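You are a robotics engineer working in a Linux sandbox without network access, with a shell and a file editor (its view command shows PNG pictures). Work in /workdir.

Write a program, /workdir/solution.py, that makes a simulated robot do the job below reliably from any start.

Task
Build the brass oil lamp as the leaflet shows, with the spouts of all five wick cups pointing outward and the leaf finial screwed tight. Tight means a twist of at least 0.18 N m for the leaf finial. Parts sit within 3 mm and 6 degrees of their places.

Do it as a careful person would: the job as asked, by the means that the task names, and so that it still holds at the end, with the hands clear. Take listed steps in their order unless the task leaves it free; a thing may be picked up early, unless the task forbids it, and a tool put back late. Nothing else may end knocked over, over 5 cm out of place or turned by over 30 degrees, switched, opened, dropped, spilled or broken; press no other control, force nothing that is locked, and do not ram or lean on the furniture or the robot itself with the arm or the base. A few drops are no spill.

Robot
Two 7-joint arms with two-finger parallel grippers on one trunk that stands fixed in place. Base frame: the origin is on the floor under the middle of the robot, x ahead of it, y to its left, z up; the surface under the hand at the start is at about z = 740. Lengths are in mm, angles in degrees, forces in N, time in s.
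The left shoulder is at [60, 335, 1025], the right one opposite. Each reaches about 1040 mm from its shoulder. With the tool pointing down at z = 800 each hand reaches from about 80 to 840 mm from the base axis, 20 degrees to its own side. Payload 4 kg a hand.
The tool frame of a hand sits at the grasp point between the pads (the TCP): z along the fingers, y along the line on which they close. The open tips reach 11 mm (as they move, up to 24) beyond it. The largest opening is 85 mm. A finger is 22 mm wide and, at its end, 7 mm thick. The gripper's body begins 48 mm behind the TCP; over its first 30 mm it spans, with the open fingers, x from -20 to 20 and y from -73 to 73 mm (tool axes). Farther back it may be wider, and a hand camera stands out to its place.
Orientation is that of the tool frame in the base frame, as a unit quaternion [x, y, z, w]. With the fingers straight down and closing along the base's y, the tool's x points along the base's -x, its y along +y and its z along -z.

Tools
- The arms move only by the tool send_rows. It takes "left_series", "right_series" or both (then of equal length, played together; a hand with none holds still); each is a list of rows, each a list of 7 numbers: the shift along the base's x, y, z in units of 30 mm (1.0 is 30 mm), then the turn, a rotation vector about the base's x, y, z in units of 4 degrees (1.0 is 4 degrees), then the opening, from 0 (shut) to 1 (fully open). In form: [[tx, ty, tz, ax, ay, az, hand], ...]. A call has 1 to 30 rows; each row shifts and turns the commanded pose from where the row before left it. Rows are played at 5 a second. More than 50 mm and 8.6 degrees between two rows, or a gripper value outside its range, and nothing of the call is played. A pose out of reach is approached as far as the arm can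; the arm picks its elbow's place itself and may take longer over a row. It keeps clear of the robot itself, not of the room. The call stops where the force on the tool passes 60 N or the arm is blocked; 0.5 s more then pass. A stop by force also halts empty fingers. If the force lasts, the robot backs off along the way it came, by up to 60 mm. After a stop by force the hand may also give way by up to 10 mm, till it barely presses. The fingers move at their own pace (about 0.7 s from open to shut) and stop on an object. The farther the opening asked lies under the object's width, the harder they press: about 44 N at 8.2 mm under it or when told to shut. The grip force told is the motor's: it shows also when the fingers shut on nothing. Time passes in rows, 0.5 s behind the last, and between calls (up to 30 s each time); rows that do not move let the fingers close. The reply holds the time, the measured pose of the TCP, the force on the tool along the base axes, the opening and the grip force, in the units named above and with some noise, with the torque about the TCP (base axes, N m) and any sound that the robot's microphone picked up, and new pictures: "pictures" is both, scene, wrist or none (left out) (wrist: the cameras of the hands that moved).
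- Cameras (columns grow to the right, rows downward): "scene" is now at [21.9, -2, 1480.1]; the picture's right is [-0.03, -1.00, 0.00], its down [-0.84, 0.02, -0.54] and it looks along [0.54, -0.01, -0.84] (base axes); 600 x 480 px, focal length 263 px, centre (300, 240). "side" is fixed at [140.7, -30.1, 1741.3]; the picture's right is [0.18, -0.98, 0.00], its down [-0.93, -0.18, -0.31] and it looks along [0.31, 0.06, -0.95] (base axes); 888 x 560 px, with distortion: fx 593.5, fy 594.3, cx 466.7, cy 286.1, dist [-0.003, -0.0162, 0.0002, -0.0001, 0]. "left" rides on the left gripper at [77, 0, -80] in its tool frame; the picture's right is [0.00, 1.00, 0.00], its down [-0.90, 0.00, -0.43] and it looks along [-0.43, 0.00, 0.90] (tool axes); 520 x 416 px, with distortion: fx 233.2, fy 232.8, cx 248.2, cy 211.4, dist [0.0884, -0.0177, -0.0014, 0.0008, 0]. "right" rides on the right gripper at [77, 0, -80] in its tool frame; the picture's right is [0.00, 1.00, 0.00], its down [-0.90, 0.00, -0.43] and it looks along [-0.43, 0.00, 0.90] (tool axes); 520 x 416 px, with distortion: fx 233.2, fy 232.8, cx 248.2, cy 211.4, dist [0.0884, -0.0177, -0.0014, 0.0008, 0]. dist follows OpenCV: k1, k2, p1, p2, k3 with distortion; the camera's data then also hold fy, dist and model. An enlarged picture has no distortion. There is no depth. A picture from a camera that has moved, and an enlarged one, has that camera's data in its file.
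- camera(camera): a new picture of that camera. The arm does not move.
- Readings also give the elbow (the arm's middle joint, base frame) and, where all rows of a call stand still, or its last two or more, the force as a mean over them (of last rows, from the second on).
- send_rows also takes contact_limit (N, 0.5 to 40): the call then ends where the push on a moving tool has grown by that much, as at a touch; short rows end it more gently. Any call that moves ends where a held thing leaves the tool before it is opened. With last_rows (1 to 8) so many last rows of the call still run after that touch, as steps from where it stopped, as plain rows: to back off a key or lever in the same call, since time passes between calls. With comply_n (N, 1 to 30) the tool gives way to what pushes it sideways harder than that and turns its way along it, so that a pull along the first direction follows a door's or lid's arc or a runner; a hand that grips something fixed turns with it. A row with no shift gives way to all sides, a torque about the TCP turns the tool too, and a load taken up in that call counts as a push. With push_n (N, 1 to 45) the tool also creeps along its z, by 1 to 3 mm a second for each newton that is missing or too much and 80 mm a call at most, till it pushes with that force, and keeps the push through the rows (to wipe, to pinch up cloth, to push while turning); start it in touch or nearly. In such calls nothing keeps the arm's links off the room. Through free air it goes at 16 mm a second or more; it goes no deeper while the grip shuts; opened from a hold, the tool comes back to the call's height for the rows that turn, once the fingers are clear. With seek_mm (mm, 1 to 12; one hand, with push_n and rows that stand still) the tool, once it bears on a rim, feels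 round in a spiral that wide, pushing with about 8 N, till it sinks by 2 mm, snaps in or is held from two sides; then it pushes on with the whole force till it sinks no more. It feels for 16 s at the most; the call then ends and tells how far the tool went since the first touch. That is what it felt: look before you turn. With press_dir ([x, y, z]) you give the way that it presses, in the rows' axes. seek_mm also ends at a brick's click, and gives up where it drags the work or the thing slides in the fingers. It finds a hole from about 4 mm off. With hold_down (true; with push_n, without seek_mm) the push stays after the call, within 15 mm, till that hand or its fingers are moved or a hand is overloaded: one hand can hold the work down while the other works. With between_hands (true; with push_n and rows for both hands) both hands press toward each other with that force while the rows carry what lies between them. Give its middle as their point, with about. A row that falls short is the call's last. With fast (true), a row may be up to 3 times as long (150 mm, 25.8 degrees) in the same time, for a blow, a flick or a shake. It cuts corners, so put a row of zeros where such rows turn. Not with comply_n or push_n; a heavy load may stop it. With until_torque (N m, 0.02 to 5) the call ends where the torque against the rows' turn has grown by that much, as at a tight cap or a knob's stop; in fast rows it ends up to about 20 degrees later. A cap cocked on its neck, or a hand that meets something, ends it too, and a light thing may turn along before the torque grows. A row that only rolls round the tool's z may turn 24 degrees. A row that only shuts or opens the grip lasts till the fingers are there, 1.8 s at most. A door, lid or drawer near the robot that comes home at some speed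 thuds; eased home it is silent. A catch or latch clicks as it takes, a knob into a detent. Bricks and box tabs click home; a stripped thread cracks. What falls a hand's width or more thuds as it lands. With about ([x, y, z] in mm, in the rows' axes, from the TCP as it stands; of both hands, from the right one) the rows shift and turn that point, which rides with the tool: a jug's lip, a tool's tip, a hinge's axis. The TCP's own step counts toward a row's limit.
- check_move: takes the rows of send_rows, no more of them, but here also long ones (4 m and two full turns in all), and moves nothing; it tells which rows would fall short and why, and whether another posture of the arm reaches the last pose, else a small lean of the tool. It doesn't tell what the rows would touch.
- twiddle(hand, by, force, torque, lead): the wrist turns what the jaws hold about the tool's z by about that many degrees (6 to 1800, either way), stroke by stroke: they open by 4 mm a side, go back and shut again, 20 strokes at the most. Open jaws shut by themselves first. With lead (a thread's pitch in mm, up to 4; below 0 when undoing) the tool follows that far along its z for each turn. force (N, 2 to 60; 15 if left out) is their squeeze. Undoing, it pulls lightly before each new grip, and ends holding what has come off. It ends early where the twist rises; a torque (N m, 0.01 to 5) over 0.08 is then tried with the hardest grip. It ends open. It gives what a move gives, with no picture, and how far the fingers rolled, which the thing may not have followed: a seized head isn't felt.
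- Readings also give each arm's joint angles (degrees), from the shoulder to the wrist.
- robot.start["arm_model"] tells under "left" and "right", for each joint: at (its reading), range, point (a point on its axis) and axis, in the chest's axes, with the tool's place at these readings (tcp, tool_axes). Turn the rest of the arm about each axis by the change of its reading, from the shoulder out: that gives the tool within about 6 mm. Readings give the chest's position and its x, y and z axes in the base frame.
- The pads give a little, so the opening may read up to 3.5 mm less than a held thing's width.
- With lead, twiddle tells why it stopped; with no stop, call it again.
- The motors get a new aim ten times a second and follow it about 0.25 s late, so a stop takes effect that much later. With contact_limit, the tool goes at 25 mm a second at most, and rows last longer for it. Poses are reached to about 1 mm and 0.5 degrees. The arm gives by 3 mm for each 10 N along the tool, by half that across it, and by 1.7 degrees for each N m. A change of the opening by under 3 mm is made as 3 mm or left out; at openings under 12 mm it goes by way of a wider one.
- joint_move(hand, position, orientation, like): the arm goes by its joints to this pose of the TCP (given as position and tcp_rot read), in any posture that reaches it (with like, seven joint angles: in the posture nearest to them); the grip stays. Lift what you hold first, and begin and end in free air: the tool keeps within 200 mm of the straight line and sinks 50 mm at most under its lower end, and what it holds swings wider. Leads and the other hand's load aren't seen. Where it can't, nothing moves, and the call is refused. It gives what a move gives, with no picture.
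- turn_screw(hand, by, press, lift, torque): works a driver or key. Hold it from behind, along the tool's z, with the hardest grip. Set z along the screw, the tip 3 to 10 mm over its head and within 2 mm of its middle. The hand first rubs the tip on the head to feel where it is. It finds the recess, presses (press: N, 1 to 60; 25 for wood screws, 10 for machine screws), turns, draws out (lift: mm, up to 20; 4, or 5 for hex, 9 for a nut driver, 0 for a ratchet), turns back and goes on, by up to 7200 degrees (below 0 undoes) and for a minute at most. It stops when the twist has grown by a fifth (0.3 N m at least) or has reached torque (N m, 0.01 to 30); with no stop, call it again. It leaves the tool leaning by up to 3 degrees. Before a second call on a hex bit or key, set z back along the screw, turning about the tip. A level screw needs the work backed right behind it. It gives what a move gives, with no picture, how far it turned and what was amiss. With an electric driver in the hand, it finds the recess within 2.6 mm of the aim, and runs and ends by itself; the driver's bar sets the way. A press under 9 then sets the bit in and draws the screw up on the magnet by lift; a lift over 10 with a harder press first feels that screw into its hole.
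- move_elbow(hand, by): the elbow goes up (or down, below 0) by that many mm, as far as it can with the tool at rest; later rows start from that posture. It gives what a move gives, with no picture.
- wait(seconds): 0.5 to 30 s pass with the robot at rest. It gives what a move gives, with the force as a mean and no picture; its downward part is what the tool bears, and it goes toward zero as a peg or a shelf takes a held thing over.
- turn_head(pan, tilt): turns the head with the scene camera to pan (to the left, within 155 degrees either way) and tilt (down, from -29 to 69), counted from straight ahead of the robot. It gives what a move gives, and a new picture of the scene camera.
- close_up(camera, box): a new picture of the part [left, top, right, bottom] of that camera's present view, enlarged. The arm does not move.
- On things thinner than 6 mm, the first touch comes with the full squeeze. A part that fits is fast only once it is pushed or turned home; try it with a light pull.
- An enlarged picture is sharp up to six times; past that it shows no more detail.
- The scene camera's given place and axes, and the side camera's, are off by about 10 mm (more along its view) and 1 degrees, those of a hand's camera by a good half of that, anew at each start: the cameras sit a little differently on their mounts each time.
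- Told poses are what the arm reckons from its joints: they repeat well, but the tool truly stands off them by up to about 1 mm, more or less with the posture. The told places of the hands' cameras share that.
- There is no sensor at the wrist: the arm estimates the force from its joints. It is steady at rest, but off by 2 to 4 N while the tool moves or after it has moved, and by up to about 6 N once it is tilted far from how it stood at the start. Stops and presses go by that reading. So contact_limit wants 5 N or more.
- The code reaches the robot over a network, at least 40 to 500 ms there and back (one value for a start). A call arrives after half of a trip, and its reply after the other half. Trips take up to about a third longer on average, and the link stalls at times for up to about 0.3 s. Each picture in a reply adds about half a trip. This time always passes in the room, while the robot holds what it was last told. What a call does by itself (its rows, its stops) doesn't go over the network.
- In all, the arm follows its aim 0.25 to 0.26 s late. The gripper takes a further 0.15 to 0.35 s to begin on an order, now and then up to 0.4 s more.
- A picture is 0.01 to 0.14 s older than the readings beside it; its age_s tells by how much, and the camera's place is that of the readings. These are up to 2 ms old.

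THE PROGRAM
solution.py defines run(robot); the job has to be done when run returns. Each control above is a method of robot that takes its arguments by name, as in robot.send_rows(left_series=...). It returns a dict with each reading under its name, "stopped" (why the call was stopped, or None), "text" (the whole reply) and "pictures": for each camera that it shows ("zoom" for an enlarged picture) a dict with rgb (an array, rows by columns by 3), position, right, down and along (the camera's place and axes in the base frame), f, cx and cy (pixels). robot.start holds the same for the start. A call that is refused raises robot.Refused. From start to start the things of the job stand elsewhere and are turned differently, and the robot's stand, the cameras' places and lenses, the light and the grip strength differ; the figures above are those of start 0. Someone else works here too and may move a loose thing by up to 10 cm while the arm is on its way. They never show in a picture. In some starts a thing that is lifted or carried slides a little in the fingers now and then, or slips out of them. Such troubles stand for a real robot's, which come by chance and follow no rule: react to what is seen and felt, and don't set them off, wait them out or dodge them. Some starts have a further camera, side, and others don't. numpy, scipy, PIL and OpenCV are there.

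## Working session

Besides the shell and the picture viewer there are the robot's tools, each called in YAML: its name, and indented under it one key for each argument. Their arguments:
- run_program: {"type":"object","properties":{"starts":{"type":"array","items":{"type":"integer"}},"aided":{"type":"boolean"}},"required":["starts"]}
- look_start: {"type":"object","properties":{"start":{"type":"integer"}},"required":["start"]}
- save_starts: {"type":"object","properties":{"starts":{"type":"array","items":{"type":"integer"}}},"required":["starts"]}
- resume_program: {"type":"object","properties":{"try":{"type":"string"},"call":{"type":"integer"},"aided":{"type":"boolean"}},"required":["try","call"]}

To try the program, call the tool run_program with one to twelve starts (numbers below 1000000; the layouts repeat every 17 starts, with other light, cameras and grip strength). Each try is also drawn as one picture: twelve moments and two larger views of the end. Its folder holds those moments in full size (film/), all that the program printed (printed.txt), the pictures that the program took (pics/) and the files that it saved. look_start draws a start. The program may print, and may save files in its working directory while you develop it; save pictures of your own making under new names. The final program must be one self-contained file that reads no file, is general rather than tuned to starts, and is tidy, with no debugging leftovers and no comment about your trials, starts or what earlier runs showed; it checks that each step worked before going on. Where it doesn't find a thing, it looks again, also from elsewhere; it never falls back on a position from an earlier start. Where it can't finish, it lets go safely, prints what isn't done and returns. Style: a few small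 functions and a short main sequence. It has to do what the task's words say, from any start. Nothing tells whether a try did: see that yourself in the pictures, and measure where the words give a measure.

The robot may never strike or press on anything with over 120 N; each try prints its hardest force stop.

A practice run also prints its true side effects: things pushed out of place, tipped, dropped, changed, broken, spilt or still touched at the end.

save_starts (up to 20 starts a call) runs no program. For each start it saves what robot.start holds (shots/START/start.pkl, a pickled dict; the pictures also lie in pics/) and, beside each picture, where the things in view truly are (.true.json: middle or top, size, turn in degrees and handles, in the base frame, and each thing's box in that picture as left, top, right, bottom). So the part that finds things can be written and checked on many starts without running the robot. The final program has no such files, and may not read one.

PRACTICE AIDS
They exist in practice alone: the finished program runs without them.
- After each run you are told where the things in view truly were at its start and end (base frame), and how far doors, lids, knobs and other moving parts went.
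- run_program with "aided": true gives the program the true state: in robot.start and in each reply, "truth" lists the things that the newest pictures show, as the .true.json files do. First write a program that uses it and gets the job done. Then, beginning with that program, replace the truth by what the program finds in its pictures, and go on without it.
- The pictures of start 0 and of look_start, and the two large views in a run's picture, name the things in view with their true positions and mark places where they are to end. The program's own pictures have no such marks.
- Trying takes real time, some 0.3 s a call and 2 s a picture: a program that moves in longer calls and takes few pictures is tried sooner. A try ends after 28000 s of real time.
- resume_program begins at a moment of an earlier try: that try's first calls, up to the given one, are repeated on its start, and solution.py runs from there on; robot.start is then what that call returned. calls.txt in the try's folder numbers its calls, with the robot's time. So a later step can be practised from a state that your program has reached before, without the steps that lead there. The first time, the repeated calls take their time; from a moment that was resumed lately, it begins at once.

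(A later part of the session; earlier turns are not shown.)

```bash
cd /workdir; cat src/c_vision.py src/d_arm.py
```

```text
# ---------------------------------------------------------------- seeing

def crossing(tensor, normal):
    """How much more the colour changes along normal than at right angles to it."""
    (xx, xy, yy), (nx, ny) = np.moveaxis(tensor, -1, 0), np.moveaxis(normal, -1, 0)
    along = np.maximum(xx * nx * nx + 2 * xy * nx * ny + yy * ny * ny, 0)
    return np.maximum(np.sqrt(along) - np.sqrt(np.maximum(xx + yy - along, 0)), 0)


class View:
    """An enlarged picture, its camera's pose and the colour edges in it."""

    def __init__(self, picture, mount=np.eye(4)):
        self.told = np.eye(4)
        self.told[:3] = np.array([picture[key] for key in ("right", "down", "along", "position")]).T
        self.camera = self.told @ mount
        self.f, self.centre = picture["f"], np.array([picture["cx"], picture["cy"]]) - 0.5
        self.rgb = cv2.GaussianBlur(np.float32(picture["rgb"]), (0, 0), 1.0)
        self.size = np.array(self.rgb.shape[1::-1])
        gx, gy = (cv2.Sobel(self.rgb, -1, *order, scale=1 / 8) for order in ((1, 0), (0, 1)))
        self.tensor = np.dstack([(gx * gx).sum(2), (gx * gy).sum(2), (gy * gy).sum(2)])
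        self.maps = None
        self.fingers = None             # the tool's pose and its fingers' boxes, which hide what lies behind them

    def pixels(self, points, T=np.eye(4)):
        q = carry(inv(self.camera) @ T, points)
        return self.f * q[..., :2] / q[..., 2:] + self.centre

    def on_plane(self, pixel, point, normal=UP):
        """Where a pixel's ray meets a plane."""
        ray, eye = self.camera[:3, :3] @ [*(pixel - self.centre), self.f], self.camera[:3, 3]
        return eye + ray * ((point - eye) @ normal) / (ray @ normal)

    def scale(self, point):
        """Pixels per millimetre at a point."""
        return self.f / carry(inv(self.camera), point)[2]

    def colours(self, points):
        at = np.float32(self.pixels(points))
        at[carry(inv(self.camera), points)[..., 2] < 1] = -9
        return cv2.remap(self.rgb, at, None, cv2.INTER_LINEAR)

    def edges(self, shape, T):
        """A model's edge points in this picture: in the part's frame, as pixels, and their normals."""
        points, along = shape.outline(carry(inv(T), self.camera[:3, 3]))
        at = self.pixels(points, T)
        normals = unit(self.pixels(points + 0.2 * along, T) - at)[:, ::-1] * [1, -1]
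        cells = np.floor(at / (0.6 * shape.step * self.scale(carry(T, shape.middle))))
        keep = np.unique(cells @ [1, 1e4], return_index=True)[1]
        keep = keep[((at[keep] > 3) & (at[keep] < self.size - 4)).all(1)]
        if self.fingers is not None:
            tool, eye = inv(self.fingers[0]), self.camera[:3, 3]
            seen = carry(tool @ T, points[keep])
            keep = keep[~pierces(seen, carry(tool, eye) - seen, self.fingers[1])]
        return points[keep], at[keep], normals[keep]

    def match(self, at, normals, spread):
        """For each edge point of a model, the shift along its normal to the likeliest edge, and how well that fits."""
        if not len(at):
            return np.zeros(0), np.zeros(0)
        offsets = np.arange(-int(2.5 * spread) - 3, int(2.5 * spread) + 4)
        grid = np.float32(at[:, None] + offsets[:, None] * normals[:, None])
        strength = crossing(cv2.remap(self.tensor, grid, None, cv2.INTER_LINEAR), normals[:, None])
        before, here, after = strength[:, :-2], strength[:, 1:-1], strength[:, 2:]
        peak = (here > before) & (here >= after)
        shift = offsets[1:-1] + peak * 0.5 * (before - after) / np.minimum(before - 2 * here + after, -1e-6)
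        fit = peak * here ** 2 / (here ** 2 + 4.0 ** 2) * np.exp(-0.5 * (shift / spread) ** 2)
        return (fit ** 3 * shift).sum(1) / ((fit ** 3).sum(1) + 1e-12), fit.max(1)

    def edge_maps(self, scale):
        """At half size, for twelve directions, how surely a sharp edge of that direction is near."""
        if self.maps is None:
            maps = []
            for angle in range(0, 180, 15):
                strength = crossing(self.tensor, np.float32(heading(angle)[:2]))
                sharp = np.maximum(strength - cv2.GaussianBlur(strength, (0, 0), 3.0), 0)
                near = cv2.dilate(sharp ** 2 / (sharp ** 2 + 2.0 ** 2), np.ones((3, 3)))
                maps.append(cv2.GaussianBlur(near, (0, 0), max(0.5 * scale, 1.0))[::2, ::2])
            self.maps = np.array(maps)
        return self.maps

    def slide(self, shape, T, reach, normal=UP):
        """Shifts a model in a plane, by up to reach, to where it meets the most edges; gives a score and the pose."""
        points, at, normals = self.edges(shape, T)
        if len(at) < 15:
            return 0.0, T
        middle = carry(T, points.mean(0))
        maps, thin = self.edge_maps(self.scale(middle)), 1 + len(at) // 130
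        _, height, width = maps.shape
        steps = np.arange(-int(reach * self.scale(middle) / 2), int(reach * self.scale(middle) / 2) + 1)
        column, row = np.int32(at[::thin].T / 2 + 0.5)[..., None] + steps
        layer = np.int32(np.round(bearing(normals[::thin].T) / 15)) % 12
        lines = (layer[:, None] * height + row.clip(0, height - 1)) * width
        support = maps.ravel()[lines[:, :, None] + column.clip(0, width - 1)[:, None]].mean(0)
        down, right = np.unravel_index(support.argmax(), support.shape)
        place = self.on_plane(self.pixels(middle) + 2 * steps[[right, down]], middle, normal)
        return support.max() * (len(at) * shape.step / 300) ** 0.25, shifted(T, place - middle)


def balanced_mean(fit, normals):
    """The mean fit of some edge points, in which edges of all directions count alike."""
    sector = np.int32(bearing(normals.T) // 45) % 4
    return np.mean(np.bincount(sector, fit, 4) / np.maximum(np.bincount(sector, minlength=4), 4))


def align(scene, slack, spreads=(1.3, 0.9, 0.6, 0.4, 0.3)):
    """Finds the x, each within about its slack, that lays scene(x), a list of (view, shape, pose), on the edges.

    Gives x, and for each entry of the scene a score from 0 to 1.
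    """
    slack, x = np.array(slack, float), np.zeros(len(slack))
    for spread in np.repeat(spreads, 2):
        found, fits = [], []
        for view, shape, T in scene(x):
            points, at, normals = view.edges(shape, T)
            scale = view.scale(carry(T, shape.middle))
            shift, fit = view.match(at, normals, max(spread * scale, 1.2))
            found.append((points, at + shift[:, None] * normals, normals / scale))
            fits.append(fit)

        def misfit(x):
            return np.concatenate([((view.pixels(points, T) - target) * normals).sum(1)
                                   for (view, _, T), (points, target, normals) in zip(scene(x), found)])

        error = misfit(x)
        slopes = np.array([misfit(x + 0.01 * d) - error for d in np.eye(len(x))]) / 0.01
        weighted = slopes * np.concatenate(fits) / spread ** 2
        x -= 1.3 * np.linalg.solve(weighted @ slopes.T + np.diag(slack ** -2), weighted @ error + x / slack ** 2)
    return x, [balanced_mean(fit, normals) for fit, (_, _, normals) in zip(fits, found)]


def refine(view, kind, T, slack):
    """Fits a part's pose to a picture; slack counts along and about the base's axes."""
    shape, pivot = SHAPE[kind], pose(carry(T, SHAPE[kind].middle))
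    seen = inv(pivot) @ T
    x, (score,) = align(lambda x: [(view, shape, pivot @ nudge(x) @ seen)], slack)
    return Part(kind, pivot @ nudge(x) @ seen, score)


def search(view, kind, poses, reach, slack, normal=UP):
    """The best fit that starts from one of some poses, each shifted in a plane by up to reach."""
    slid = sorted((view.slide(SHAPE[kind], T, reach, normal) for T in poses), key=lambda trial: -trial[0])
    return max((refine(view, kind, T, slack) for _, T in slid[:4]), key=lambda part: part.score)


def resting_poses(kind, place, floor, propped=False):
    """The ways in which a part may lie with its middle over a place: on a flat floor, or also propped on something."""
    shape = SHAPE[kind]
    leans = dict.fromkeys(range(18, 163, 18), range(0, 360, 50) if kind in UNROUND else [0]) if propped else {}
    for tilt, spins in {**leans, **KINDS[kind].rests}.items():
        for yaw, spin in product(range(0, 360, 15 if 60 < tilt < 120 else 30) if tilt % 180 else [0], spins):
            T = pose([*place[:2], 0], yaw, tilt, spin) @ pose(-shape.middle)
            yield shifted(T, UP * (floor - carry(T, shape.cloud)[:, 2].min()))


def recognise(view, place, floor, kinds=ORDER, propped=False):
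    """The part near a place that explains the picture best."""
    trials = []
    for kind in kinds:
        poses = resting_poses(kind, place, floor, propped)
        tried = [view.slide(SHAPE[kind], T, max(20, SHAPE[kind].radius / 2)) for T in poses]
        trials += [(score, kind, T) for score, T in sorted(tried, key=lambda t: -t[0])[:4]]
    trials.sort(key=lambda t: -t[0])
    parts = [refine(view, kind, T, (3, 3, 3, 6, 6, 10)) for _, kind, T in trials[:8]]
    return max(parts, key=lambda p: evidence(view, p))


def levelled(part):
    """A leaning part whose spin is of no account, spun so that it can be grasped with the fingers level."""
    if part.spin_matters or lean(part.T) < 5:
        return part
    return replace(part, T=pose(part.T[:3, 3], bearing(part.T[:3, 2]), lean(part.T), 90))


def evidence(view, part):
    """A part's score, weighted a little by how much of the picture it explains."""
    return part.score * (len(view.edges(SHAPE[part.kind], part.T)[0]) * SHAPE[part.kind].step / 300) ** 0.25


def busy_spots(view):
    """Places on the table where edges of all directions meet, the strongest first."""
    scale = view.scale(view.on_plane(view.size / 2, FELT * UP))
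    power = view.tensor[..., :1] + view.tensor[..., 2:]
    xx, xy, yy = cv2.split(cv2.GaussianBlur(view.tensor / (power + 10.0 ** 2), (0, 0), 9 * scale))
    busy = (xx + yy) / 2 - np.hypot((xx - yy) / 2, xy)
    peaks = np.argwhere((busy == cv2.dilate(busy, np.ones((int(18 * scale),) * 2))) & (busy > 0.1))
    return [view.on_plane(p[::-1], (FELT + 12) * UP) for p in sorted(peaks, key=lambda p: -busy[tuple(p)])]
# ---------------------------------------------------------------- the hand

TILTS = [0] + [t * sign for t in (12, 24, 33, 45, 57, 63, 68, 80, 90, 102, 114, 124, 135, 147) for sign in (1, -1)]


def fingertips(opening):
    """How far the fingers reach beyond the TCP."""
    return np.sqrt(57 ** 2 - (opening / 2 - 5) ** 2) - 32.5


def finger_boxes(width, opening):
    """Boxes round the fingers as they close from an opening to a width."""
    inner, outer, tip = width / 2 + 0.7, opening / 2, fingertips(width)
    finger = np.array([[[-11, inner, -20], [11, outer + 7.5, tip]],
                       [[-13, inner, -20], [13, outer + 14, tip - 16]],
                       [[-20, inner, -48], [20, outer + 32, tip - 36]],
                       [[-18, inner, -50], [18, 0.64 * outer + 47, -32]]])
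    return np.vstack([finger, np.sort(finger * [1, -1, 1], axis=1)])


def hand_boxes(width, opening):
    """Boxes round the fingers, the knuckles, the palm, the block on its back, the camera and the wrist."""
    knuckle = 63 + opening / 7
    body = [[[-21, -knuckle, -95], [21, knuckle, -48]], [[-40, -48, -150], [40, 48, -76]],
            [[-54, -17, -125], [0, 17, -85]], [[20, -50, -190], [103, 50, -67]], [[-50, -50, -340], [50, 50, -150]]]
    return np.vstack([finger_boxes(width, opening), body])


@dataclass
class Grasp:
    cost: float
    G: np.ndarray       # the tool's pose in the part's frame
    width: float
    boxes: np.ndarray
    family: tuple       # shared by grasps that differ only in where the pads lie

    @property
    def opening(self):
        return self.width + 14


@lru_cache(None)
def grasps(kind):
    """The ways to hold a part, the soundest first; a leaf is held by its faces from straight above only."""
    found, cloud = [], SHAPE[kind].cloud[::3]
    for number, hold in enumerate(KINDS[kind].holds):
        band, boxes = np.outer(np.linspace(-0.5, 0.5, 5), hold.band * UP), hand_boxes(hold.width, hold.width + 14)
        tilts = TILTS if hold.width > 6 else [0]
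        for tilt, aside, depth in product(tilts, (0, -3.5, 3.5, -7, 7), (2, 3.5, 5, 7, 9, 12)):
            G = tool_pose(ORIGIN, 0, tilt) @ pose([aside, 0, depth - fingertips(hold.width)])
            sideways, _, along = carry(inv(G), band).T
            share = np.clip(np.minimum(11 - abs(sideways), fingertips(hold.width) - along) / 5, 0, 1).mean()
            cost = hold.cost + 12 * (1 - share) + abs(aside) / 6 + abs(depth - 9) / 10
            for side, frame in enumerate(hold.frames) if share > 0.35 else ():
                if side == 0 or kind in UNROUND:
                    free = not pierces(carry(inv(frame @ G), cloud), UP, boxes).any()
                if free:
                    found.append(Grasp(cost, frame @ G, hold.width, boxes, (number, side, tilt)))
    return sorted(found, key=lambda grasp: grasp.cost)


# ---------------------------------------------------------------- the arms

UPPER_ARM, FOREARM, HAND = 420.8, 314.4, 309.5
CAMERA = np.array([[0, -0.9028, -0.43, 77], [1, 0, 0, 0], [0, -0.43, 0.9028, -80], [0, 0, 0, 1]])
MAST = np.array([-30.0, 0, 0])          # the pole that bears the head
PARKED = np.array([0, -38, 0, 100, 0, 100, 0])
SWIVELS = np.arange(-48, 49, 8)


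class Arm:
    """One arm with its gripper and camera."""

    def __init__(self, robot, side):
        self.robot, self.side, self.sign = robot, side, 1 if side == "left" else -1
        self.shoulder = np.array([60, 335 * self.sign, 1025.0])
        self.senses = np.array([-self.sign, 1, self.sign, 1, self.sign, 1, self.sign])
        self.mount = np.eye(4)          # how the camera truly sits, against its told place
        self.aim = 85.0                 # the opening asked for
        self.wall = 375.0               # the elbow and the wrist stay on this side of the window sill
        self.read(robot.start)

    def read(self, reply):
        self.T = pose(reply[self.side + "_position"])
        self.T[:3, :3] = Rotation.from_quat(reply[self.side + "_tcp_rot"]).as_matrix()
        self.joints, self.width = np.array(reply[self.side + "_joint angles"]), reply[self.side + "_opening"]
        self.twist = reply[self.side + "_wrist_torque"][2]
        return reply["stopped"]

    def posture(self, T, near=None):
        """The cost and the joint angles of the best posture, elbow up, that reaches a pose."""
        wrist = T[:3, 3] - HAND * T[:3, 2]
        span, way = norm(wrist - self.shoulder), unit(wrist - self.shoulder)
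        if not 255 < span < UPPER_ARM + FOREARM - 8:
            return np.inf, None
        along, top = (UPPER_ARM ** 2 - FOREARM ** 2 + span ** 2) / (2 * span), unit(UP - way * way[2])
        upper = along * way + np.sqrt(UPPER_ARM ** 2 - along ** 2) * (
            heading_rows(np.radians(SWIVELS)) @ [top, np.cross(top, way), way])
        forward = np.where(upper[:, 0] < 0, -1, 1)
        first = np.c_[bearing(upper.T * forward), forward * np.degrees(np.arccos(upper[:, 2] / UPPER_ARM))]
        turn = Rotation.from_euler("ZY", first, degrees=True)
        fore = turn.apply(span * way - upper, inverse=True)
        second = np.c_[bearing(fore.T), np.degrees(np.arccos(fore[:, 2] / FOREARM))]
        turn = (turn * Rotation.from_euler("ZY", second, degrees=True)).inv().as_matrix() @ (T[:3, :3] * [-1, -1, 1])
        third = np.c_[bearing(turn[:, :, 2].T), np.degrees(np.arccos(turn[:, 2, 2].clip(-1, 1))),
                      bearing(turn[:, 2].T * [[-1], [1], [1]])]
        joints = np.c_[first, second, third] * self.senses
        elbow = self.shoulder + upper
        room = np.min([90 - abs(joints[:, 2]), 125 - abs(joints[:, 4]), joints[:, 5] - 12, 112 - joints[:, 5],
                       170 - abs(joints[:, 6]), joints[:, 3] - 12, 142 - joints[:, 3],
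                       (self.wall - np.maximum(elbow[:, 1], wrist[1])) / 2,
                       (np.minimum(apart(elbow, MAST), apart(wrist, MAST)) - 190) / 4,
                       np.full(len(joints), apart(wrist, [150, -self.shoulder[1], 0]) - 230) / 4], axis=0)
        cost = np.where(room > 0, abs(SWIVELS) / 10 + np.maximum(15 - room, 0) / 2, np.inf)
        if near is not None:
            cost[abs(joints - near)[:, 4:].max(1) > 75] = np.inf
        return cost.min(), joints[cost.argmin()]

    def tool_at(self, joints):
        turns, T = joints * self.senses, pose(self.shoulder)
        for yaw, bend, length in zip(turns[::2], turns[1::2], (UPPER_ARM, FOREARM, HAND)):
            T = T @ pose(yaw=yaw, tilt=bend) @ pose(length * UP)
        return T @ pose(spin=turns[6] + 180)

    def gateway(self, T, height=TRAVEL):
        """The cost of reaching a pose; the pose at travelling height from which to go to it, and its joint angles."""
        cost, joints = self.posture(T)
        for pull in range(0, 200, 30) if cost < np.inf else ():
            high = shifted(T, pull * unit((self.shoulder - T[:3, 3]) * [1, 1, 0]))
            high[1:3, 3] = min(high[1, 3], self.wall - 60), max(high[2, 3], height)
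            more, high_joints = self.posture(high, joints)
            if more < np.inf:
                return cost + more / 3, high, high_joints
        return np.inf, None, None

    def play(self, rows, **options):
        """Sends rows of shift and turn; says why they were stopped, if they were."""
        rows = [[*map(float, np.divide(row, [30, 30, 30, 4, 4, 4])), self.aim / 85] for row in rows]
        for first in range(0, len(rows), 30):
            stopped = self.read(self.robot.send_rows(**{self.side + "_series": rows[first:first + 30]}, **options))
            if stopped:
                return stopped

    def line(self, T, step=30.0, **options):
        """Goes straight to a pose; says why it stopped, if it did."""
        move = offset(self.T, T)
        count = int(max(norm(move[:3]) / step, norm(move[3:]) / 6)) + 1
        return self.play([move / count] * count, **options)

    def sink(self, height, step, limit=10):
        """Goes straight down to a height, or until the tool meets something; says whether it did."""
        drop = self.T[2, 3] - height
        count = int(drop / step) + 1
        return drop > 0 and self.play([[0, 0, -drop / count, 0, 0, 0]] * count, contact_limit=limit)

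    def roll(self, degrees, step=8.0, **options):
        """Turns the tool clockwise as seen from above; says why it stopped, if it did."""
        count = int(abs(degrees) / step) + 1
        return self.play([[0, 0, 0, 0, 0, -degrees / count]] * count, **options)

    def go(self, T, step=30.0, within=4.0):
        """Goes straight to a pose through free air."""
        for _ in range(3):
            stopped = self.line(T, step)
            if stopped or close_to(self.T, T, within, within):
                break
        if not close_to(self.T, T, 4, 4):
            raise Trouble(f"the {self.side} hand did not get to its place: {stopped}")

    def rise(self, height=TRAVEL):
        if self.T[2, 3] < height - 5:
            high = self.gateway(self.T, height)[1]
            self.line(shifted(self.T, UP * (height - self.T[2, 3])) if high is None else high)

    def route(self, start, end, height=TRAVEL, halvings=2):
        """The postures by which the arm goes from one to another without letting the tool sink far under a height."""
        between = (start + end) / 2
        tool = self.tool_at(between)[:3, 3]
        if tool[2] > height - 20 or not halvings:
            return [end]
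        between[1] -= np.degrees((height - tool[2]) / max(apart(tool, self.shoulder), 200))
        return self.route(start, between, height, halvings - 1) + self.route(between, end, height, halvings - 1)

    def swing(self, postures, halvings=2):
        """Goes through some postures by the joints; in halves where a move is refused."""
        for joints in postures:
            T = self.tool_at(joints)
            try:
                stopped = self.read(self.robot.joint_move(
                    hand=self.side, position=T[:3, 3].tolist(), like=[float(j) for j in joints],
                    orientation=Rotation.from_matrix(T[:3, :3]).as_quat().tolist()))
            except self.robot.Refused:
                stopped = self.swing([(self.joints + joints) / 2, joints], halvings - 1) if halvings else "no way there"
            if stopped:
                raise Trouble(f"the {self.side} arm could not swing: {stopped}")

    def travel(self, T, height=TRAVEL):
        """Goes to a pose by way of the free air at a height."""
        _, high, joints = self.gateway(T, height)
        if high is None:
            raise Trouble(f"a place is out of the {self.side} arm's reach")
        self.rise(height)
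        self.swing(self.route(self.joints, joints, height))
        if not close_to(high, T, 0.5, 0.5):
            self.go(T)

    @property
    def parked(self):
        return abs(self.joints - PARKED).max() < 15

    def park(self):
        if not self.parked:
            self.rise()
            self.swing(self.route(self.joints, PARKED))

    def rest(self):
        """Stands still for a moment; gives the mean twist about the vertical."""
        self.play(np.zeros((4, 6)))
        return self.twist

    def holds(self):
        """Whether something is between the shut fingers."""
        self.rest()
        return self.aim == 0 and self.width > 0.6

    def grip(self, opening):
        self.aim = float(opening)
        self.play([np.zeros(6)])

    def look(self, point, radius):
        """An enlarged picture of what lies within a radius of a point."""
        lens = self.robot.start["pictures"][self.side]
        size, q = np.array(lens["rgb"].shape[1::-1]), carry(inv(self.T @ CAMERA @ self.mount), point)
        at = q[:2] / q[2]
        half = size / 2 * np.clip(2 * radius * lens["f"] / q[2] / size[1], 1 / 6, 1)
        at = np.clip(at * (1 + lens["dist"][0] * (at @ at)) * lens["f"] + [lens["cx"], lens["cy"]], half, size - half)
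        reply = self.robot.close_up(camera=self.side, box=[*map(float, np.r_[at - half, at + half])])
        view = View(reply["pictures"]["zoom"], self.mount)
        view.fingers = self.T, finger_boxes(max(self.width - 3, 4.5), self.width)
        return view


def viewing_pose(point, yaw, elevation, distance):
    """The tool's pose that shows a point to its camera, clear of the fingers."""
    T = tool_pose(point + distance * pose(yaw=yaw, tilt=90 - elevation)[:3, 2], yaw, 76.5 - elevation)
    return T @ pose(-CAMERA[:3, 3])
```

```bash
cd /workdir; cat src/e_bench.py src/f_plan.py
```

```text
# ---------------------------------------------------------------- the bench

MAP = np.mgrid[140:1100:2, -640:760:2]      # x and y of the cells of a plan of the table
STRIPS = 1.5, 0.5, -0.5, -1.5               # across the board, counted from its middle


def plan_of(views, height):
    """The table from above in the colours of the first view that shows each cell."""
    plan = np.zeros((*MAP.shape[1:], 3), np.float32)
    for view in views[::-1]:
        colours = view.colours(np.dstack([*MAP, np.full(MAP.shape[1:], height)]))
        plan = np.where(colours.min(2, keepdims=True) > 25, colours, plan)
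    return plan


def largest_patch(mask, least):
    """The x and y of the cells of a mask's largest patch, which must have an area of least."""
    mask = cv2.morphologyEx(np.uint8(mask), cv2.MORPH_OPEN, np.ones((7, 7)))
    _, labels, stats, _ = cv2.connectedComponentsWithStats(mask)
    if len(stats) < 2 or 4 * stats[1:, cv2.CC_STAT_AREA].max() < least:
        raise Trouble("the board or the leaflet does not show")
    return np.float32(MAP[:, labels == 1 + stats[1:, cv2.CC_STAT_AREA].argmax()].T)


class Bench:
    """The two arms and what is known of the table."""

    def __init__(self, robot):
        self.robot, self.arms = robot, [Arm(robot, side) for side in ("left", "right")]
        self.board = self.leaflet = self.foot = None
        self.parts = []

    def take(self, arm):
        """Gets the other arm out of this one's way."""
        self.arms[arm is self.arms[0]].park()
        return arm

    def fitted(self, kind):
        return [part for part in self.parts if part.fitted and part.kind == kind]

    def floor(self, points, margin=0.0):
        x, y, _ = abs(carry(inv(self.board), points)).T
        return np.where((x < BOARD[0] + margin) & (y < BOARD[1] + margin), FELT, TABLE).T

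    def find_board(self, views):
        red, green, blue = cv2.split(plan_of(views, FELT) + 1)
        felt = (red > 1.25 * green) & (green - blue < 0.3 * (red - green))
        centre, size, angle = cv2.minAreaRect(largest_patch(felt, 1e5))
        if abs(np.sort(size) - 2 * BOARD + 10).max() > 40:
            raise Trouble("the board does not show whole")
        self.board = pose([*centre, FELT], (angle + 45) % 90 - 45)
        self.arms[0].wall = centre[1] + 420

    def find_leaflet(self, views):
        """Finds the line on which the leaflet stands: the longest side of its patch that faces the board."""
        red, _, blue = cv2.split(plan_of(views, TABLE) + 1)
        beyond = carry(inv(self.board), np.dstack([*MAP, MAP[0]]))[..., 0] - BOARD[0]
        wood = np.median(blue[(beyond > 10) & (beyond < 50) & (blue > 2)])
        cells = largest_patch((blue > 0.68 * red) & (blue > 1.6 * wood) & (beyond > 10) & (beyond < 300), 8000)
        hull = cv2.approxPolyDP(cv2.convexHull(cells), 4, True)[:, 0]
        a, b = max(zip(hull, np.roll(hull, 1, 0)), key=lambda side: (side[1] - side[0])[1])
        self.leaflet = inv(self.board) @ pose([*(a + b) / 2, TABLE], bearing(b - a) - 90)

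    def overview(self):
        """Finds the board, the leaflet and, roughly, the lamp's foot with the head camera."""
        for pan, tilt in ((5, 55), (-15, 60), (25, 50)):
            height, width = self.robot.turn_head(pan=pan, tilt=tilt)["pictures"]["scene"]["rgb"].shape[:2]
            box = [0.08 * width, 0.08 * height, 0.92 * width, 0.92 * height]
            view = View(self.robot.close_up(camera="scene", box=box)["pictures"]["zoom"])
            try:
                self.find_board([view])
                self.find_leaflet([view])
            except Trouble:
                continue
            disc = cv2.getStructuringElement(cv2.MORPH_ELLIPSE, (56, 56))
            bright = cv2.filter2D(plan_of([view], FELT + 10)[..., 1], -1, disc / disc.sum())
            bright[self.floor(np.dstack([*MAP, MAP[0]]), 15) < FELT] = 0
            self.foot = Part("foot", pose([*MAP.reshape(2, -1)[:, bright.argmax()], FELT]))
            return
        raise Trouble("the board does not show")

    def calibrate(self, arm):
        """Fits the seat of a hand's camera, and the foot's place, to views of the foot from three sides."""
        shape, views, taken = SHAPE["foot"], [], []
        for wanted in (52, 76, 40, 64, 52):
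            target = carry(self.foot.T, 90 * UP)

            def cost(option):
                reach, _, joints = arm.gateway(viewing_pose(target, *option, 340))
                crowding = sum(max(100 - abs(wrap(option[0] - yaw)), 0) for yaw, _ in taken) + abs(option[1] - wanted)
                return reach if joints is None else reach + crowding / 4 + abs(joints - arm.joints).max() / 30

            taken.append(min(product(range(0, 360, 15), (40, 52, 64, 76)), key=cost))
            self.take(arm).travel(viewing_pose(target, *taken[-1], 340))
            view = arm.look(target, 135 if views else 150)
            rough, ahead = view.slide(shape, self.foot.T, 50)[1], view.camera[:3, 2]
            poses = [shifted(rough, depth * ahead) for depth in range(-30, 31, 6)]
            seen = search(view, "foot", poses, 30, (10, 10, 10, 2, 2, 0.01), ahead)
            if seen.score > 0.5:
                self.foot = Part("foot", pose([*seen.T[:2, 3], FELT]), fitted=True)
                views.append((view, inv(view.camera) @ seen.T))
            if len(views) == 3:
                break
        else:
            raise Trouble("the lamp's foot is not where it seemed")
        marks = np.array([ORIGIN, 190 * UP])

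        def misfit(x):
            true = marks + self.foot.T[:3, 3] + [*x[6:], 0]
            gaps = [carry(view.told @ nudge(x) @ seen, marks) - true for view, seen in views]
            return np.r_[np.ravel(gaps), x[:6] / [10, 10, 10, 1, 1, 1]]

        start = least_squares(misfit, np.zeros(8)).x

        def scene(x):
            for view, _ in views:
                view.camera = view.told @ nudge(start + x)
            return [(view, shape, shifted(self.foot.T, [*(start + x)[6:], 0])) for view, _ in views]

        x, scores = align(scene, [2, 2, 2, 0.4, 0.4, 0.4, 2, 2])
        if min(scores) < 0.3:
            raise Trouble("the views of the lamp's foot disagree")
        arm.mount, self.foot.T = nudge(start + x), scene(x)[0][2]

    def viewers(self, target, elevations=(45, 57), distance=400):
        """Brings a hand to look at a point, from up to three sides in turn; gives the arm each time."""
        def cost(option):
            arm, yaw, elevation = option
            reach = arm.gateway(viewing_pose(target, yaw, elevation, distance))[0]
            return reach + 5 * arm.parked + 2 * abs(elevation - elevations[0])

        options = [option for option in product(self.arms, range(0, 360, 30), elevations) if cost(option) < np.inf]
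        if not options:
            raise Trouble("the lamp stands out of reach")
        while options:
            arm, yaw, elevation = min(options, key=cost)
            options = [option for option in options if abs(wrap(option[1] - yaw)) > 90]
            self.take(arm).travel(viewing_pose(target, yaw, elevation, distance))
            yield arm

    def shift_lamp(self, foot):
        """Notes that the lamp now stands where this pose of its foot says."""
        by = (foot - self.foot.T)[:3, 3] * [1, 1, 0]
        for part in [self.foot] + [part for part in self.parts if part.fitted]:
            part.T = shifted(part.T, by)

    def find_lamp(self):
        """Looks where the lamp stands, from another side if need be; gives the arm that sees it."""
        target = carry(self.foot.T, 40 * UP)
        for arm in self.viewers(target):
            rough = search(arm.look(target, 200), "foot", [self.foot.T], 120, (5, 5, 0.5, 0.1, 0.1, 0.01))
            seen = search(arm.look(rough.middle, 125), "foot", [rough.T], 8, (3, 3, 0.5, 0.1, 0.1, 0.01))
            if seen.score > 0.3:
                self.shift_lamp(seen.T)
                return arm
        raise Trouble("the lamp does not show")

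    def missing(self):
        sure = [part.kind for part in self.parts if part.sure]
        return [kind for kind in ORDER if sure.count(kind) < KINDS[kind].count]

    def note(self, new):
        """Lists a part, unless a likelier one takes its room or there are enough likelier ones of its kind."""
        kept = [part for part in self.parts if part.fitted]
        for part in sorted([part for part in self.parts + [new] if not part.fitted], key=lambda part: -part.score):
            crowded = any(norm(other.cloud - part.middle, axis=1).min() < 9 for other in kept if not other.fitted)
            needed = sum(other.kind == part.kind for other in kept) < KINDS[part.kind].count
            if part.score > 0.42 and needed and not crowded:
                kept.append(part)
        self.parts = kept

    def identify(self, view, place, suspects=()):
        """The part near a place; where that is in doubt, its kind and some suspects are also tried at any lean."""
        first = recognise(view, place, self.floor(place))
        kinds = [kind for kind in ORDER if kind in suspects or (kind == first.kind and first.score > 0.33)]
        if not (kinds and 0.22 < first.score < 0.58):
            return first
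        place = (place + first.middle) / 2
        floors = {float(self.floor(place, margin)) for margin in (-25, 25)}
        found = [first] + [recognise(view, place, floor, kinds, propped=True) for floor in floors]
        return max(found, key=lambda part: evidence(view, part))

    def explore(self, arm, centre, thorough):
        """Lists the loose parts in a strip across the table; thorough also tries the missing ones at any lean."""
        view = arm.look(centre, 235)
        for spot in busy_spots(view):
            x, y, _ = abs((spot - centre) @ self.board[:3, :3])
            beyond, aside, _ = carry(inv(self.board @ self.leaflet), spot)
            if x > 280 or y > 140 or (beyond > 0 and abs(aside) < 280):
                continue
            known = np.vstack([part.cloud for part in [self.foot] + self.parts if part.sure])
            if apart(view.pixels(known), view.pixels(spot)).min() > 7 * view.scale(spot):
                self.note(levelled(self.identify(arm.look(spot, 65), spot, self.missing() if thorough else ())))
        return view

    def scan(self, strip, side, thorough=False):
        """Explores one of the table's strips from above."""
        centre = carry(self.board, [0, 240 * strip, 0])
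        options = []
        for arm, turn in product(self.arms, (0, -20, 20, 180)):
            T = viewing_pose(centre, side * arm.sign + turn, 76.5, 400)
            options.append((arm.gateway(T)[0] + apart(arm.shoulder, centre) / 30 + abs(turn) / 4, arm, T))
        _, arm, T = min(options, key=lambda option: option[0])
        self.take(arm).travel(T)
        return self.explore(arm, centre, thorough)

    def survey(self, known=()):
        """Lists the loose parts afresh, beside some known ones; while any is missing, looks again from elsewhere."""
        self.parts = [part for part in self.parts if part.fitted] + list(known)
        views = [self.scan(strip, -90) for strip in STRIPS]
        with suppress(Trouble):
            self.find_board(views)
        for strip, side in [*product((-2, -1, 0, 1, 1.8), [90]), *product(STRIPS, [0])]:
            if self.missing():
                with suppress(Trouble):
                    self.scan(strip, side, thorough=True)
        viewers = self.viewers(carry(self.foot.T, 40 * UP))
        while self.missing() and (arm := next(viewers, None)):
            self.explore(arm, self.foot.T[:3, 3], thorough=True)
# ---------------------------------------------------------------- planning

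SEAT, UPRIGHT, LYING = range(3)         # where a move may take a part, the best first
PLINTH = np.array([[x, y, 875] for x in (60, 90, 120, 150) for y in range(-480, 481, 25)])
LEAFLET = np.array([[0.36 * z, y, z] for y in range(-225, 226, 15) for z in range(0, 271, 15)])
WRIST = [[-90, -90, -400], [90, 90, -220]]      # a box round the wrist and the forearm's end, in the tool's frame


@dataclass
class Move:
    cost: float
    arm: Arm
    part: Part
    grasp: Grasp
    goal: int
    target: np.ndarray


def at_entry(kind, seat):
    """A part's pose straight over its seat, where it meets the rod or its peg."""
    return shifted(seat, UP * (10 if kind == "cup" else ROD_TOP - KINDS[kind].seat))


def on_peg(part, seat):
    """Whether a part is a cup that is down on a seat's peg and only needs a small turn."""
    return part.kind == "cup" and close_to(part.T, seat, 10, 35) and abs(part.T - seat)[2, 3] < 3 and lean(part.T) < 8


def sighting_pose(kind, seat, G):
    """The tool's pose from which its camera sees the held part, and past it the rod's tip or the peg."""
    shape, entry = SHAPE[kind], at_entry(kind, seat)
    rise = max(55, FELT + ROD_TOP + 25 - entry[2, 3])
    T = shifted(entry @ G, rise * UP)
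    side, eye = unit(T[:3, 0] * [1, 1, 0]), carry(T, CAMERA[:3, 3]) - entry[:3, 3]
    shares = np.minimum((rise + np.array([0, shape.height])) / eye[2], 0.7)
    return shifted(T, -side * max(0, *(shape.radius + 12 - eye @ side * shares) / (1 - shares)))


class Planner(Bench):
    """Chooses the arm, the grasp and the place for each move."""

    def __init__(self, robot):
        super().__init__(robot)
        self.failed = []                # tool poses that came to nothing

    def obstacles(self, but):
        edge = [[x, y, -2] for x in (-150, 150) for y in range(-380, 381, 8)]
        edge += [[x, y, -2] for y in (-380, 380) for x in range(-150, 151, 8)]
        return np.vstack([part.cloud[::2] for part in [self.foot] + self.parts if part is not but]
                         + [PLINTH, carry(self.board @ self.leaflet, LEAFLET), carry(self.board, edge)])

    def clears_room(self, poses, boxes):
        """Which tool poses keep the hand over the table and off the wall."""
        clear = (poses[:, 2, 2] < -0.25) & (abs(poses[:, 2, 1]) < 0.5)
        if clear.any():
            points = corners_of(boxes) @ poses[clear, :3, :3].transpose(0, 2, 1) + poses[clear, None, :3, 3]
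            above, within = points[..., 2] > self.floor(points, 2) + 0.9, points[..., 1] < self.arms[0].wall + 90
            clear[clear] = (above & within).all(1)
        return clear

    def access(self, arm, T, boxes, points):
        """The cost of going down to a tool pose, by the arm's posture and by how near the hand comes to the points."""
        cost, high, _ = arm.gateway(T)
        if high is None:
            return np.inf
        hover, points = shifted(T, HOVER * UP), points[apart(points, T[:3, 3]) < 360]
        if apart(high[:3, 3], T[:3, 3]) > 5:
            slant = (hover - high)[:3, 3] @ T[:3, :3]
            tall = points[points[:, 2] > hover[2, 3] - 70]
            cost += 2 + 30 * pierces(carry(inv(hover), tall), slant, boxes + [[-25], [25]]).any()
        points = carry(inv(T), points)
        for margin, price in ((18, 1), (7, 3), (4, 5), (1.5, np.inf)):
            points = points[pierces(points, -T[2, :3], boxes + [[-margin], [margin]])]
            cost += price if len(points) else 0
        return cost + (180 - lean(T)) / 12 + 15 * sum(close_to(T, other, 40, 25) for other in self.failed)

    def carrying_height(self, move, T):
        """The least height at which the hand and its load pass clear over everything on their way to a pose."""
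        arm, points = move.arm, self.obstacles(move.part)
        load = carry(inv(move.grasp.G), SHAPE[move.part.kind].cloud)
        boxes = np.vstack([move.grasp.boxes, [[load.min(0), load.max(0)], WRIST]])

        def clear(tool):
            return (carry(tool, corners_of(boxes))[:, 2].min() > FELT + 45
                    and not pierces(carry(inv(tool), points), -tool[2, :3], boxes + [[-20], [20]]).any())

        for height in np.arange(arm.T[2, 3], TRAVEL, 25):
            start, end = arm.gateway(arm.T, height)[2], arm.gateway(T, height)[2]
            stops = [] if start is None or end is None else [start] + arm.route(start, end, height)
            if stops and all(clear(arm.tool_at(j)) for a, b in zip(stops, stops[1:]) for j in np.linspace(a, b, 16)):
                return height
        return TRAVEL

    def spots(self, part):
        """The three best free places on the felt for a part, with their costs."""
        grid = carry(self.board, [[x, y, 0] for x in range(-110, 111, 20) for y in range(-330, 331, 20)])
        others = np.vstack([other.cloud[::6] for other in [self.foot] + self.parts if other is not part])
        room = np.minimum(apart(grid[:, None], others).min(1), apart(grid, self.foot.middle) - 110)
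        room -= SHAPE[part.kind].radius
        cost = np.maximum(70 - room, 0) / 8 + apart(grid, part.middle) / 200 + np.maximum(330 - grid[:, 0], 0) / 20
        cost += sum(np.maximum(apart(grid, arm.shoulder) - 560, 0) for arm in self.arms) / 25
        cost[(room < 22) | (apart(grid, part.middle) < 40)] = np.inf
        for _ in range(3):
            if cost.min() < np.inf:
                yield cost.min(), grid[cost.argmin()]
                cost[apart(grid, grid[cost.argmin()]) < 70] = np.inf

    def seats(self, kind):
        if kind != "cup":
            return [self.foot.T @ pose(KINDS[kind].seat * UP, yaw) for yaw in ROUND]
        bracket, = self.fitted("bracket")
        seats = [shifted(bracket.T @ peg, 5 * UP) for peg in PEGS]
        return [T for T in seats if not any(close_to(cup.T, T, 10, 360) for cup in self.fitted("cup"))]

    def targets(self, part, goal):
        """The poses in which a part would reach a goal, with their costs.

        Cups are best seated so that the bracket stays in balance; a part is best laid so that it is easy to stand up.
        """
        if goal == SEAT:
            load, seats = sum((cup.T[:3, 0] for cup in self.fitted("cup")), ORIGIN), self.seats(part.kind)
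            return [(0, T) for T in seats if on_peg(part, T)] or [
                (15 * (part.kind == "cup" and norm(load + T[:3, 0]) > 1.3), T) for T in seats]
        if goal == UPRIGHT:
            return [(cost + lift, pose(spot + lift * UP, yaw))
                    for (cost, spot), lift, yaw in product(self.spots(part), (0, 3, 6), ROUND)]
        found, points, rolls = [], self.obstacles(part), {"cup": [0], "finial": [0, 180]}.get(part.kind, ROUND)
        for cost, spot in self.spots(part):
            for T in (T for T in resting_poses(part.kind, spot, FELT) if 60 < lean(T) < 120):
                tool = tool_pose(spot + 30 * UP, bearing(T[:3, 2]), 33)
                later = min(self.access(arm, tool, hand_boxes(30, 44), points) for arm in self.arms)
                later += 12 * abs(T[2, 1]) * (part.kind == "cup")
                found += [(cost + later, T @ pose(spin=spin)) for spin in rolls]
        return found

    def plan(self, part, goal, bound=60, targets=None, held=None):
        """The cheapest move that takes a part to a goal, or None; held names the arm and the grasp that have it."""
        targets = targets or self.targets(part, goal)
        if not targets:
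            return None
        extras, targets = map(np.array, zip(*targets))
        points, best, tried, known = self.obstacles(part), Move(bound, *[None] * 5), set(), {}

        def access(arm, T, grasp):
            key = arm.side, grasp.width, tuple(np.int32(T[:3].ravel() * 7.3 + 1e5))
            if key not in known:
                known[key] = self.access(arm, T, grasp.boxes, points)
            return known[key]

        for grasp in held[1:] if held else grasps(part.kind):
            if grasp.family in tried or (part.kind == "finial" and goal == SEAT and grasp.width > 6):
                continue
            if not (held or self.clears_room((part.T @ grasp.G)[None], grasp.boxes)[0]):
                continue
            clear = np.flatnonzero(self.clears_room(targets @ grasp.G, grasp.boxes))
            for arm in (held[:1] if held else self.arms) if len(clear) else ():
                tried.add(grasp.family)
                cost = 0 if held else grasp.cost + 1.5 * arm.parked + access(arm, part.T @ grasp.G, grasp)
                for i in clear[cost + extras[clear] < best.cost]:
                    total = cost + extras[i] + access(arm, targets[i] @ grasp.G, grasp)
                    if total < best.cost and goal == SEAT and not on_peg(part, targets[i]):
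                        more, _, joints = arm.gateway(sighting_pose(part.kind, targets[i], grasp.G))
                        total += more / 2
                        if part.kind == "finial" and more < np.inf:
                            total += (arm.sign * joints[6] + 160) / 12
                    if total < best.cost:
                        best = Move(total, arm, part, grasp, goal, targets[i])
        return best if best.arm else None

    def choose(self, options, held=None):
        """The best move among options of a part, a goal and a surcharge for the work that it leaves."""
        best, bound = None, 100
        for part, goal, surcharge in options:
            move = bound - surcharge > 12 and self.plan(part, goal, min(bound - surcharge, 60), held=held)
            if move:
                best, bound = move, move.cost + surcharge
        return best

    def loose(self, *kinds):
        """The loose parts, of some kinds or of all, the nearest to the lamp first."""
        parts = [part for part in self.parts if not part.fitted and part.kind in (kinds or ORDER)]
        return sorted(parts, key=lambda part: apart(part.middle, self.foot.middle))

    def tidying_move(self):
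        """A move that stands a lying part up, or takes one from where the lamp's arms will overhang it."""
        lying = [part for part in self.loose() if lean(part.T) > 45]
        near = [part for part in self.loose(*ORDER[2:]) if apart(part.middle, self.foot.middle) < 135]
        for part in dict.fromkeys(near + lying):
            if move := self.choose([(part, UPRIGHT, 0)] + [(part, LYING, 22 + 40 * part.laid)] * (part in lying)):
                return move
        return None

    def next_move(self, kind):
        """A move toward seating a part of a kind: its own if it has one, else one that takes a neighbour away."""
        wanted = self.loose(kind)
        near = [part for part in self.loose()
                if part.kind != kind and any(apart(part.cloud, other.middle).min() < 90 for other in wanted)]
        return self.choose([*product(wanted, [SEAT], [0]), *product(wanted, [UPRIGHT], [18]),
                            *product(wanted, [LYING], [40]), *product(near, [UPRIGHT], [45])])

    def foot_spot(self, wanted):
        """Where the lamp would stand well: on the felt, in reach, off the wanted parts, with a free way there."""
        here = self.foot.T[:3, 3]
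        ways = np.array([[x, y, 0] for x in range(-200, 201, 10) for y in range(-200, 201, 10)])
        grid, ways = here + ways, ways[:, None]
        others = np.vstack([PLINTH] + [part.cloud[::8] for part in self.loose()]) - here
        nearest = np.clip((others * ways).sum(2) / (norm(ways, axis=2) ** 2 + 1e-9), 0, 1)[..., None] * ways
        blocked = (apart(nearest, others) < np.minimum(68, apart(others, ORIGIN) - 1)).any(1)
        inside = (BOARD - abs(carry(inv(self.board), grid)[:, :2])).min(1)
        near, far = np.sort([apart(grid, arm.shoulder) for arm in self.arms], axis=0)
        cost = (np.maximum(55 - inside, 0) / 2 + np.maximum(105 - apart(ways, others).min(1), 0) / 8
                + np.maximum(abs(near - 470) - 120, 0) / 3 + np.maximum(far - 660, 0) / 20
                + sum(np.maximum(170 - apart(grid, part.middle), 0) / 3 for part in wanted))
        return grid[(cost + (apart(grid, here) > 0) * (5 + apart(grid, here) / 30 + 1e3 * blocked)).argmin()]
```

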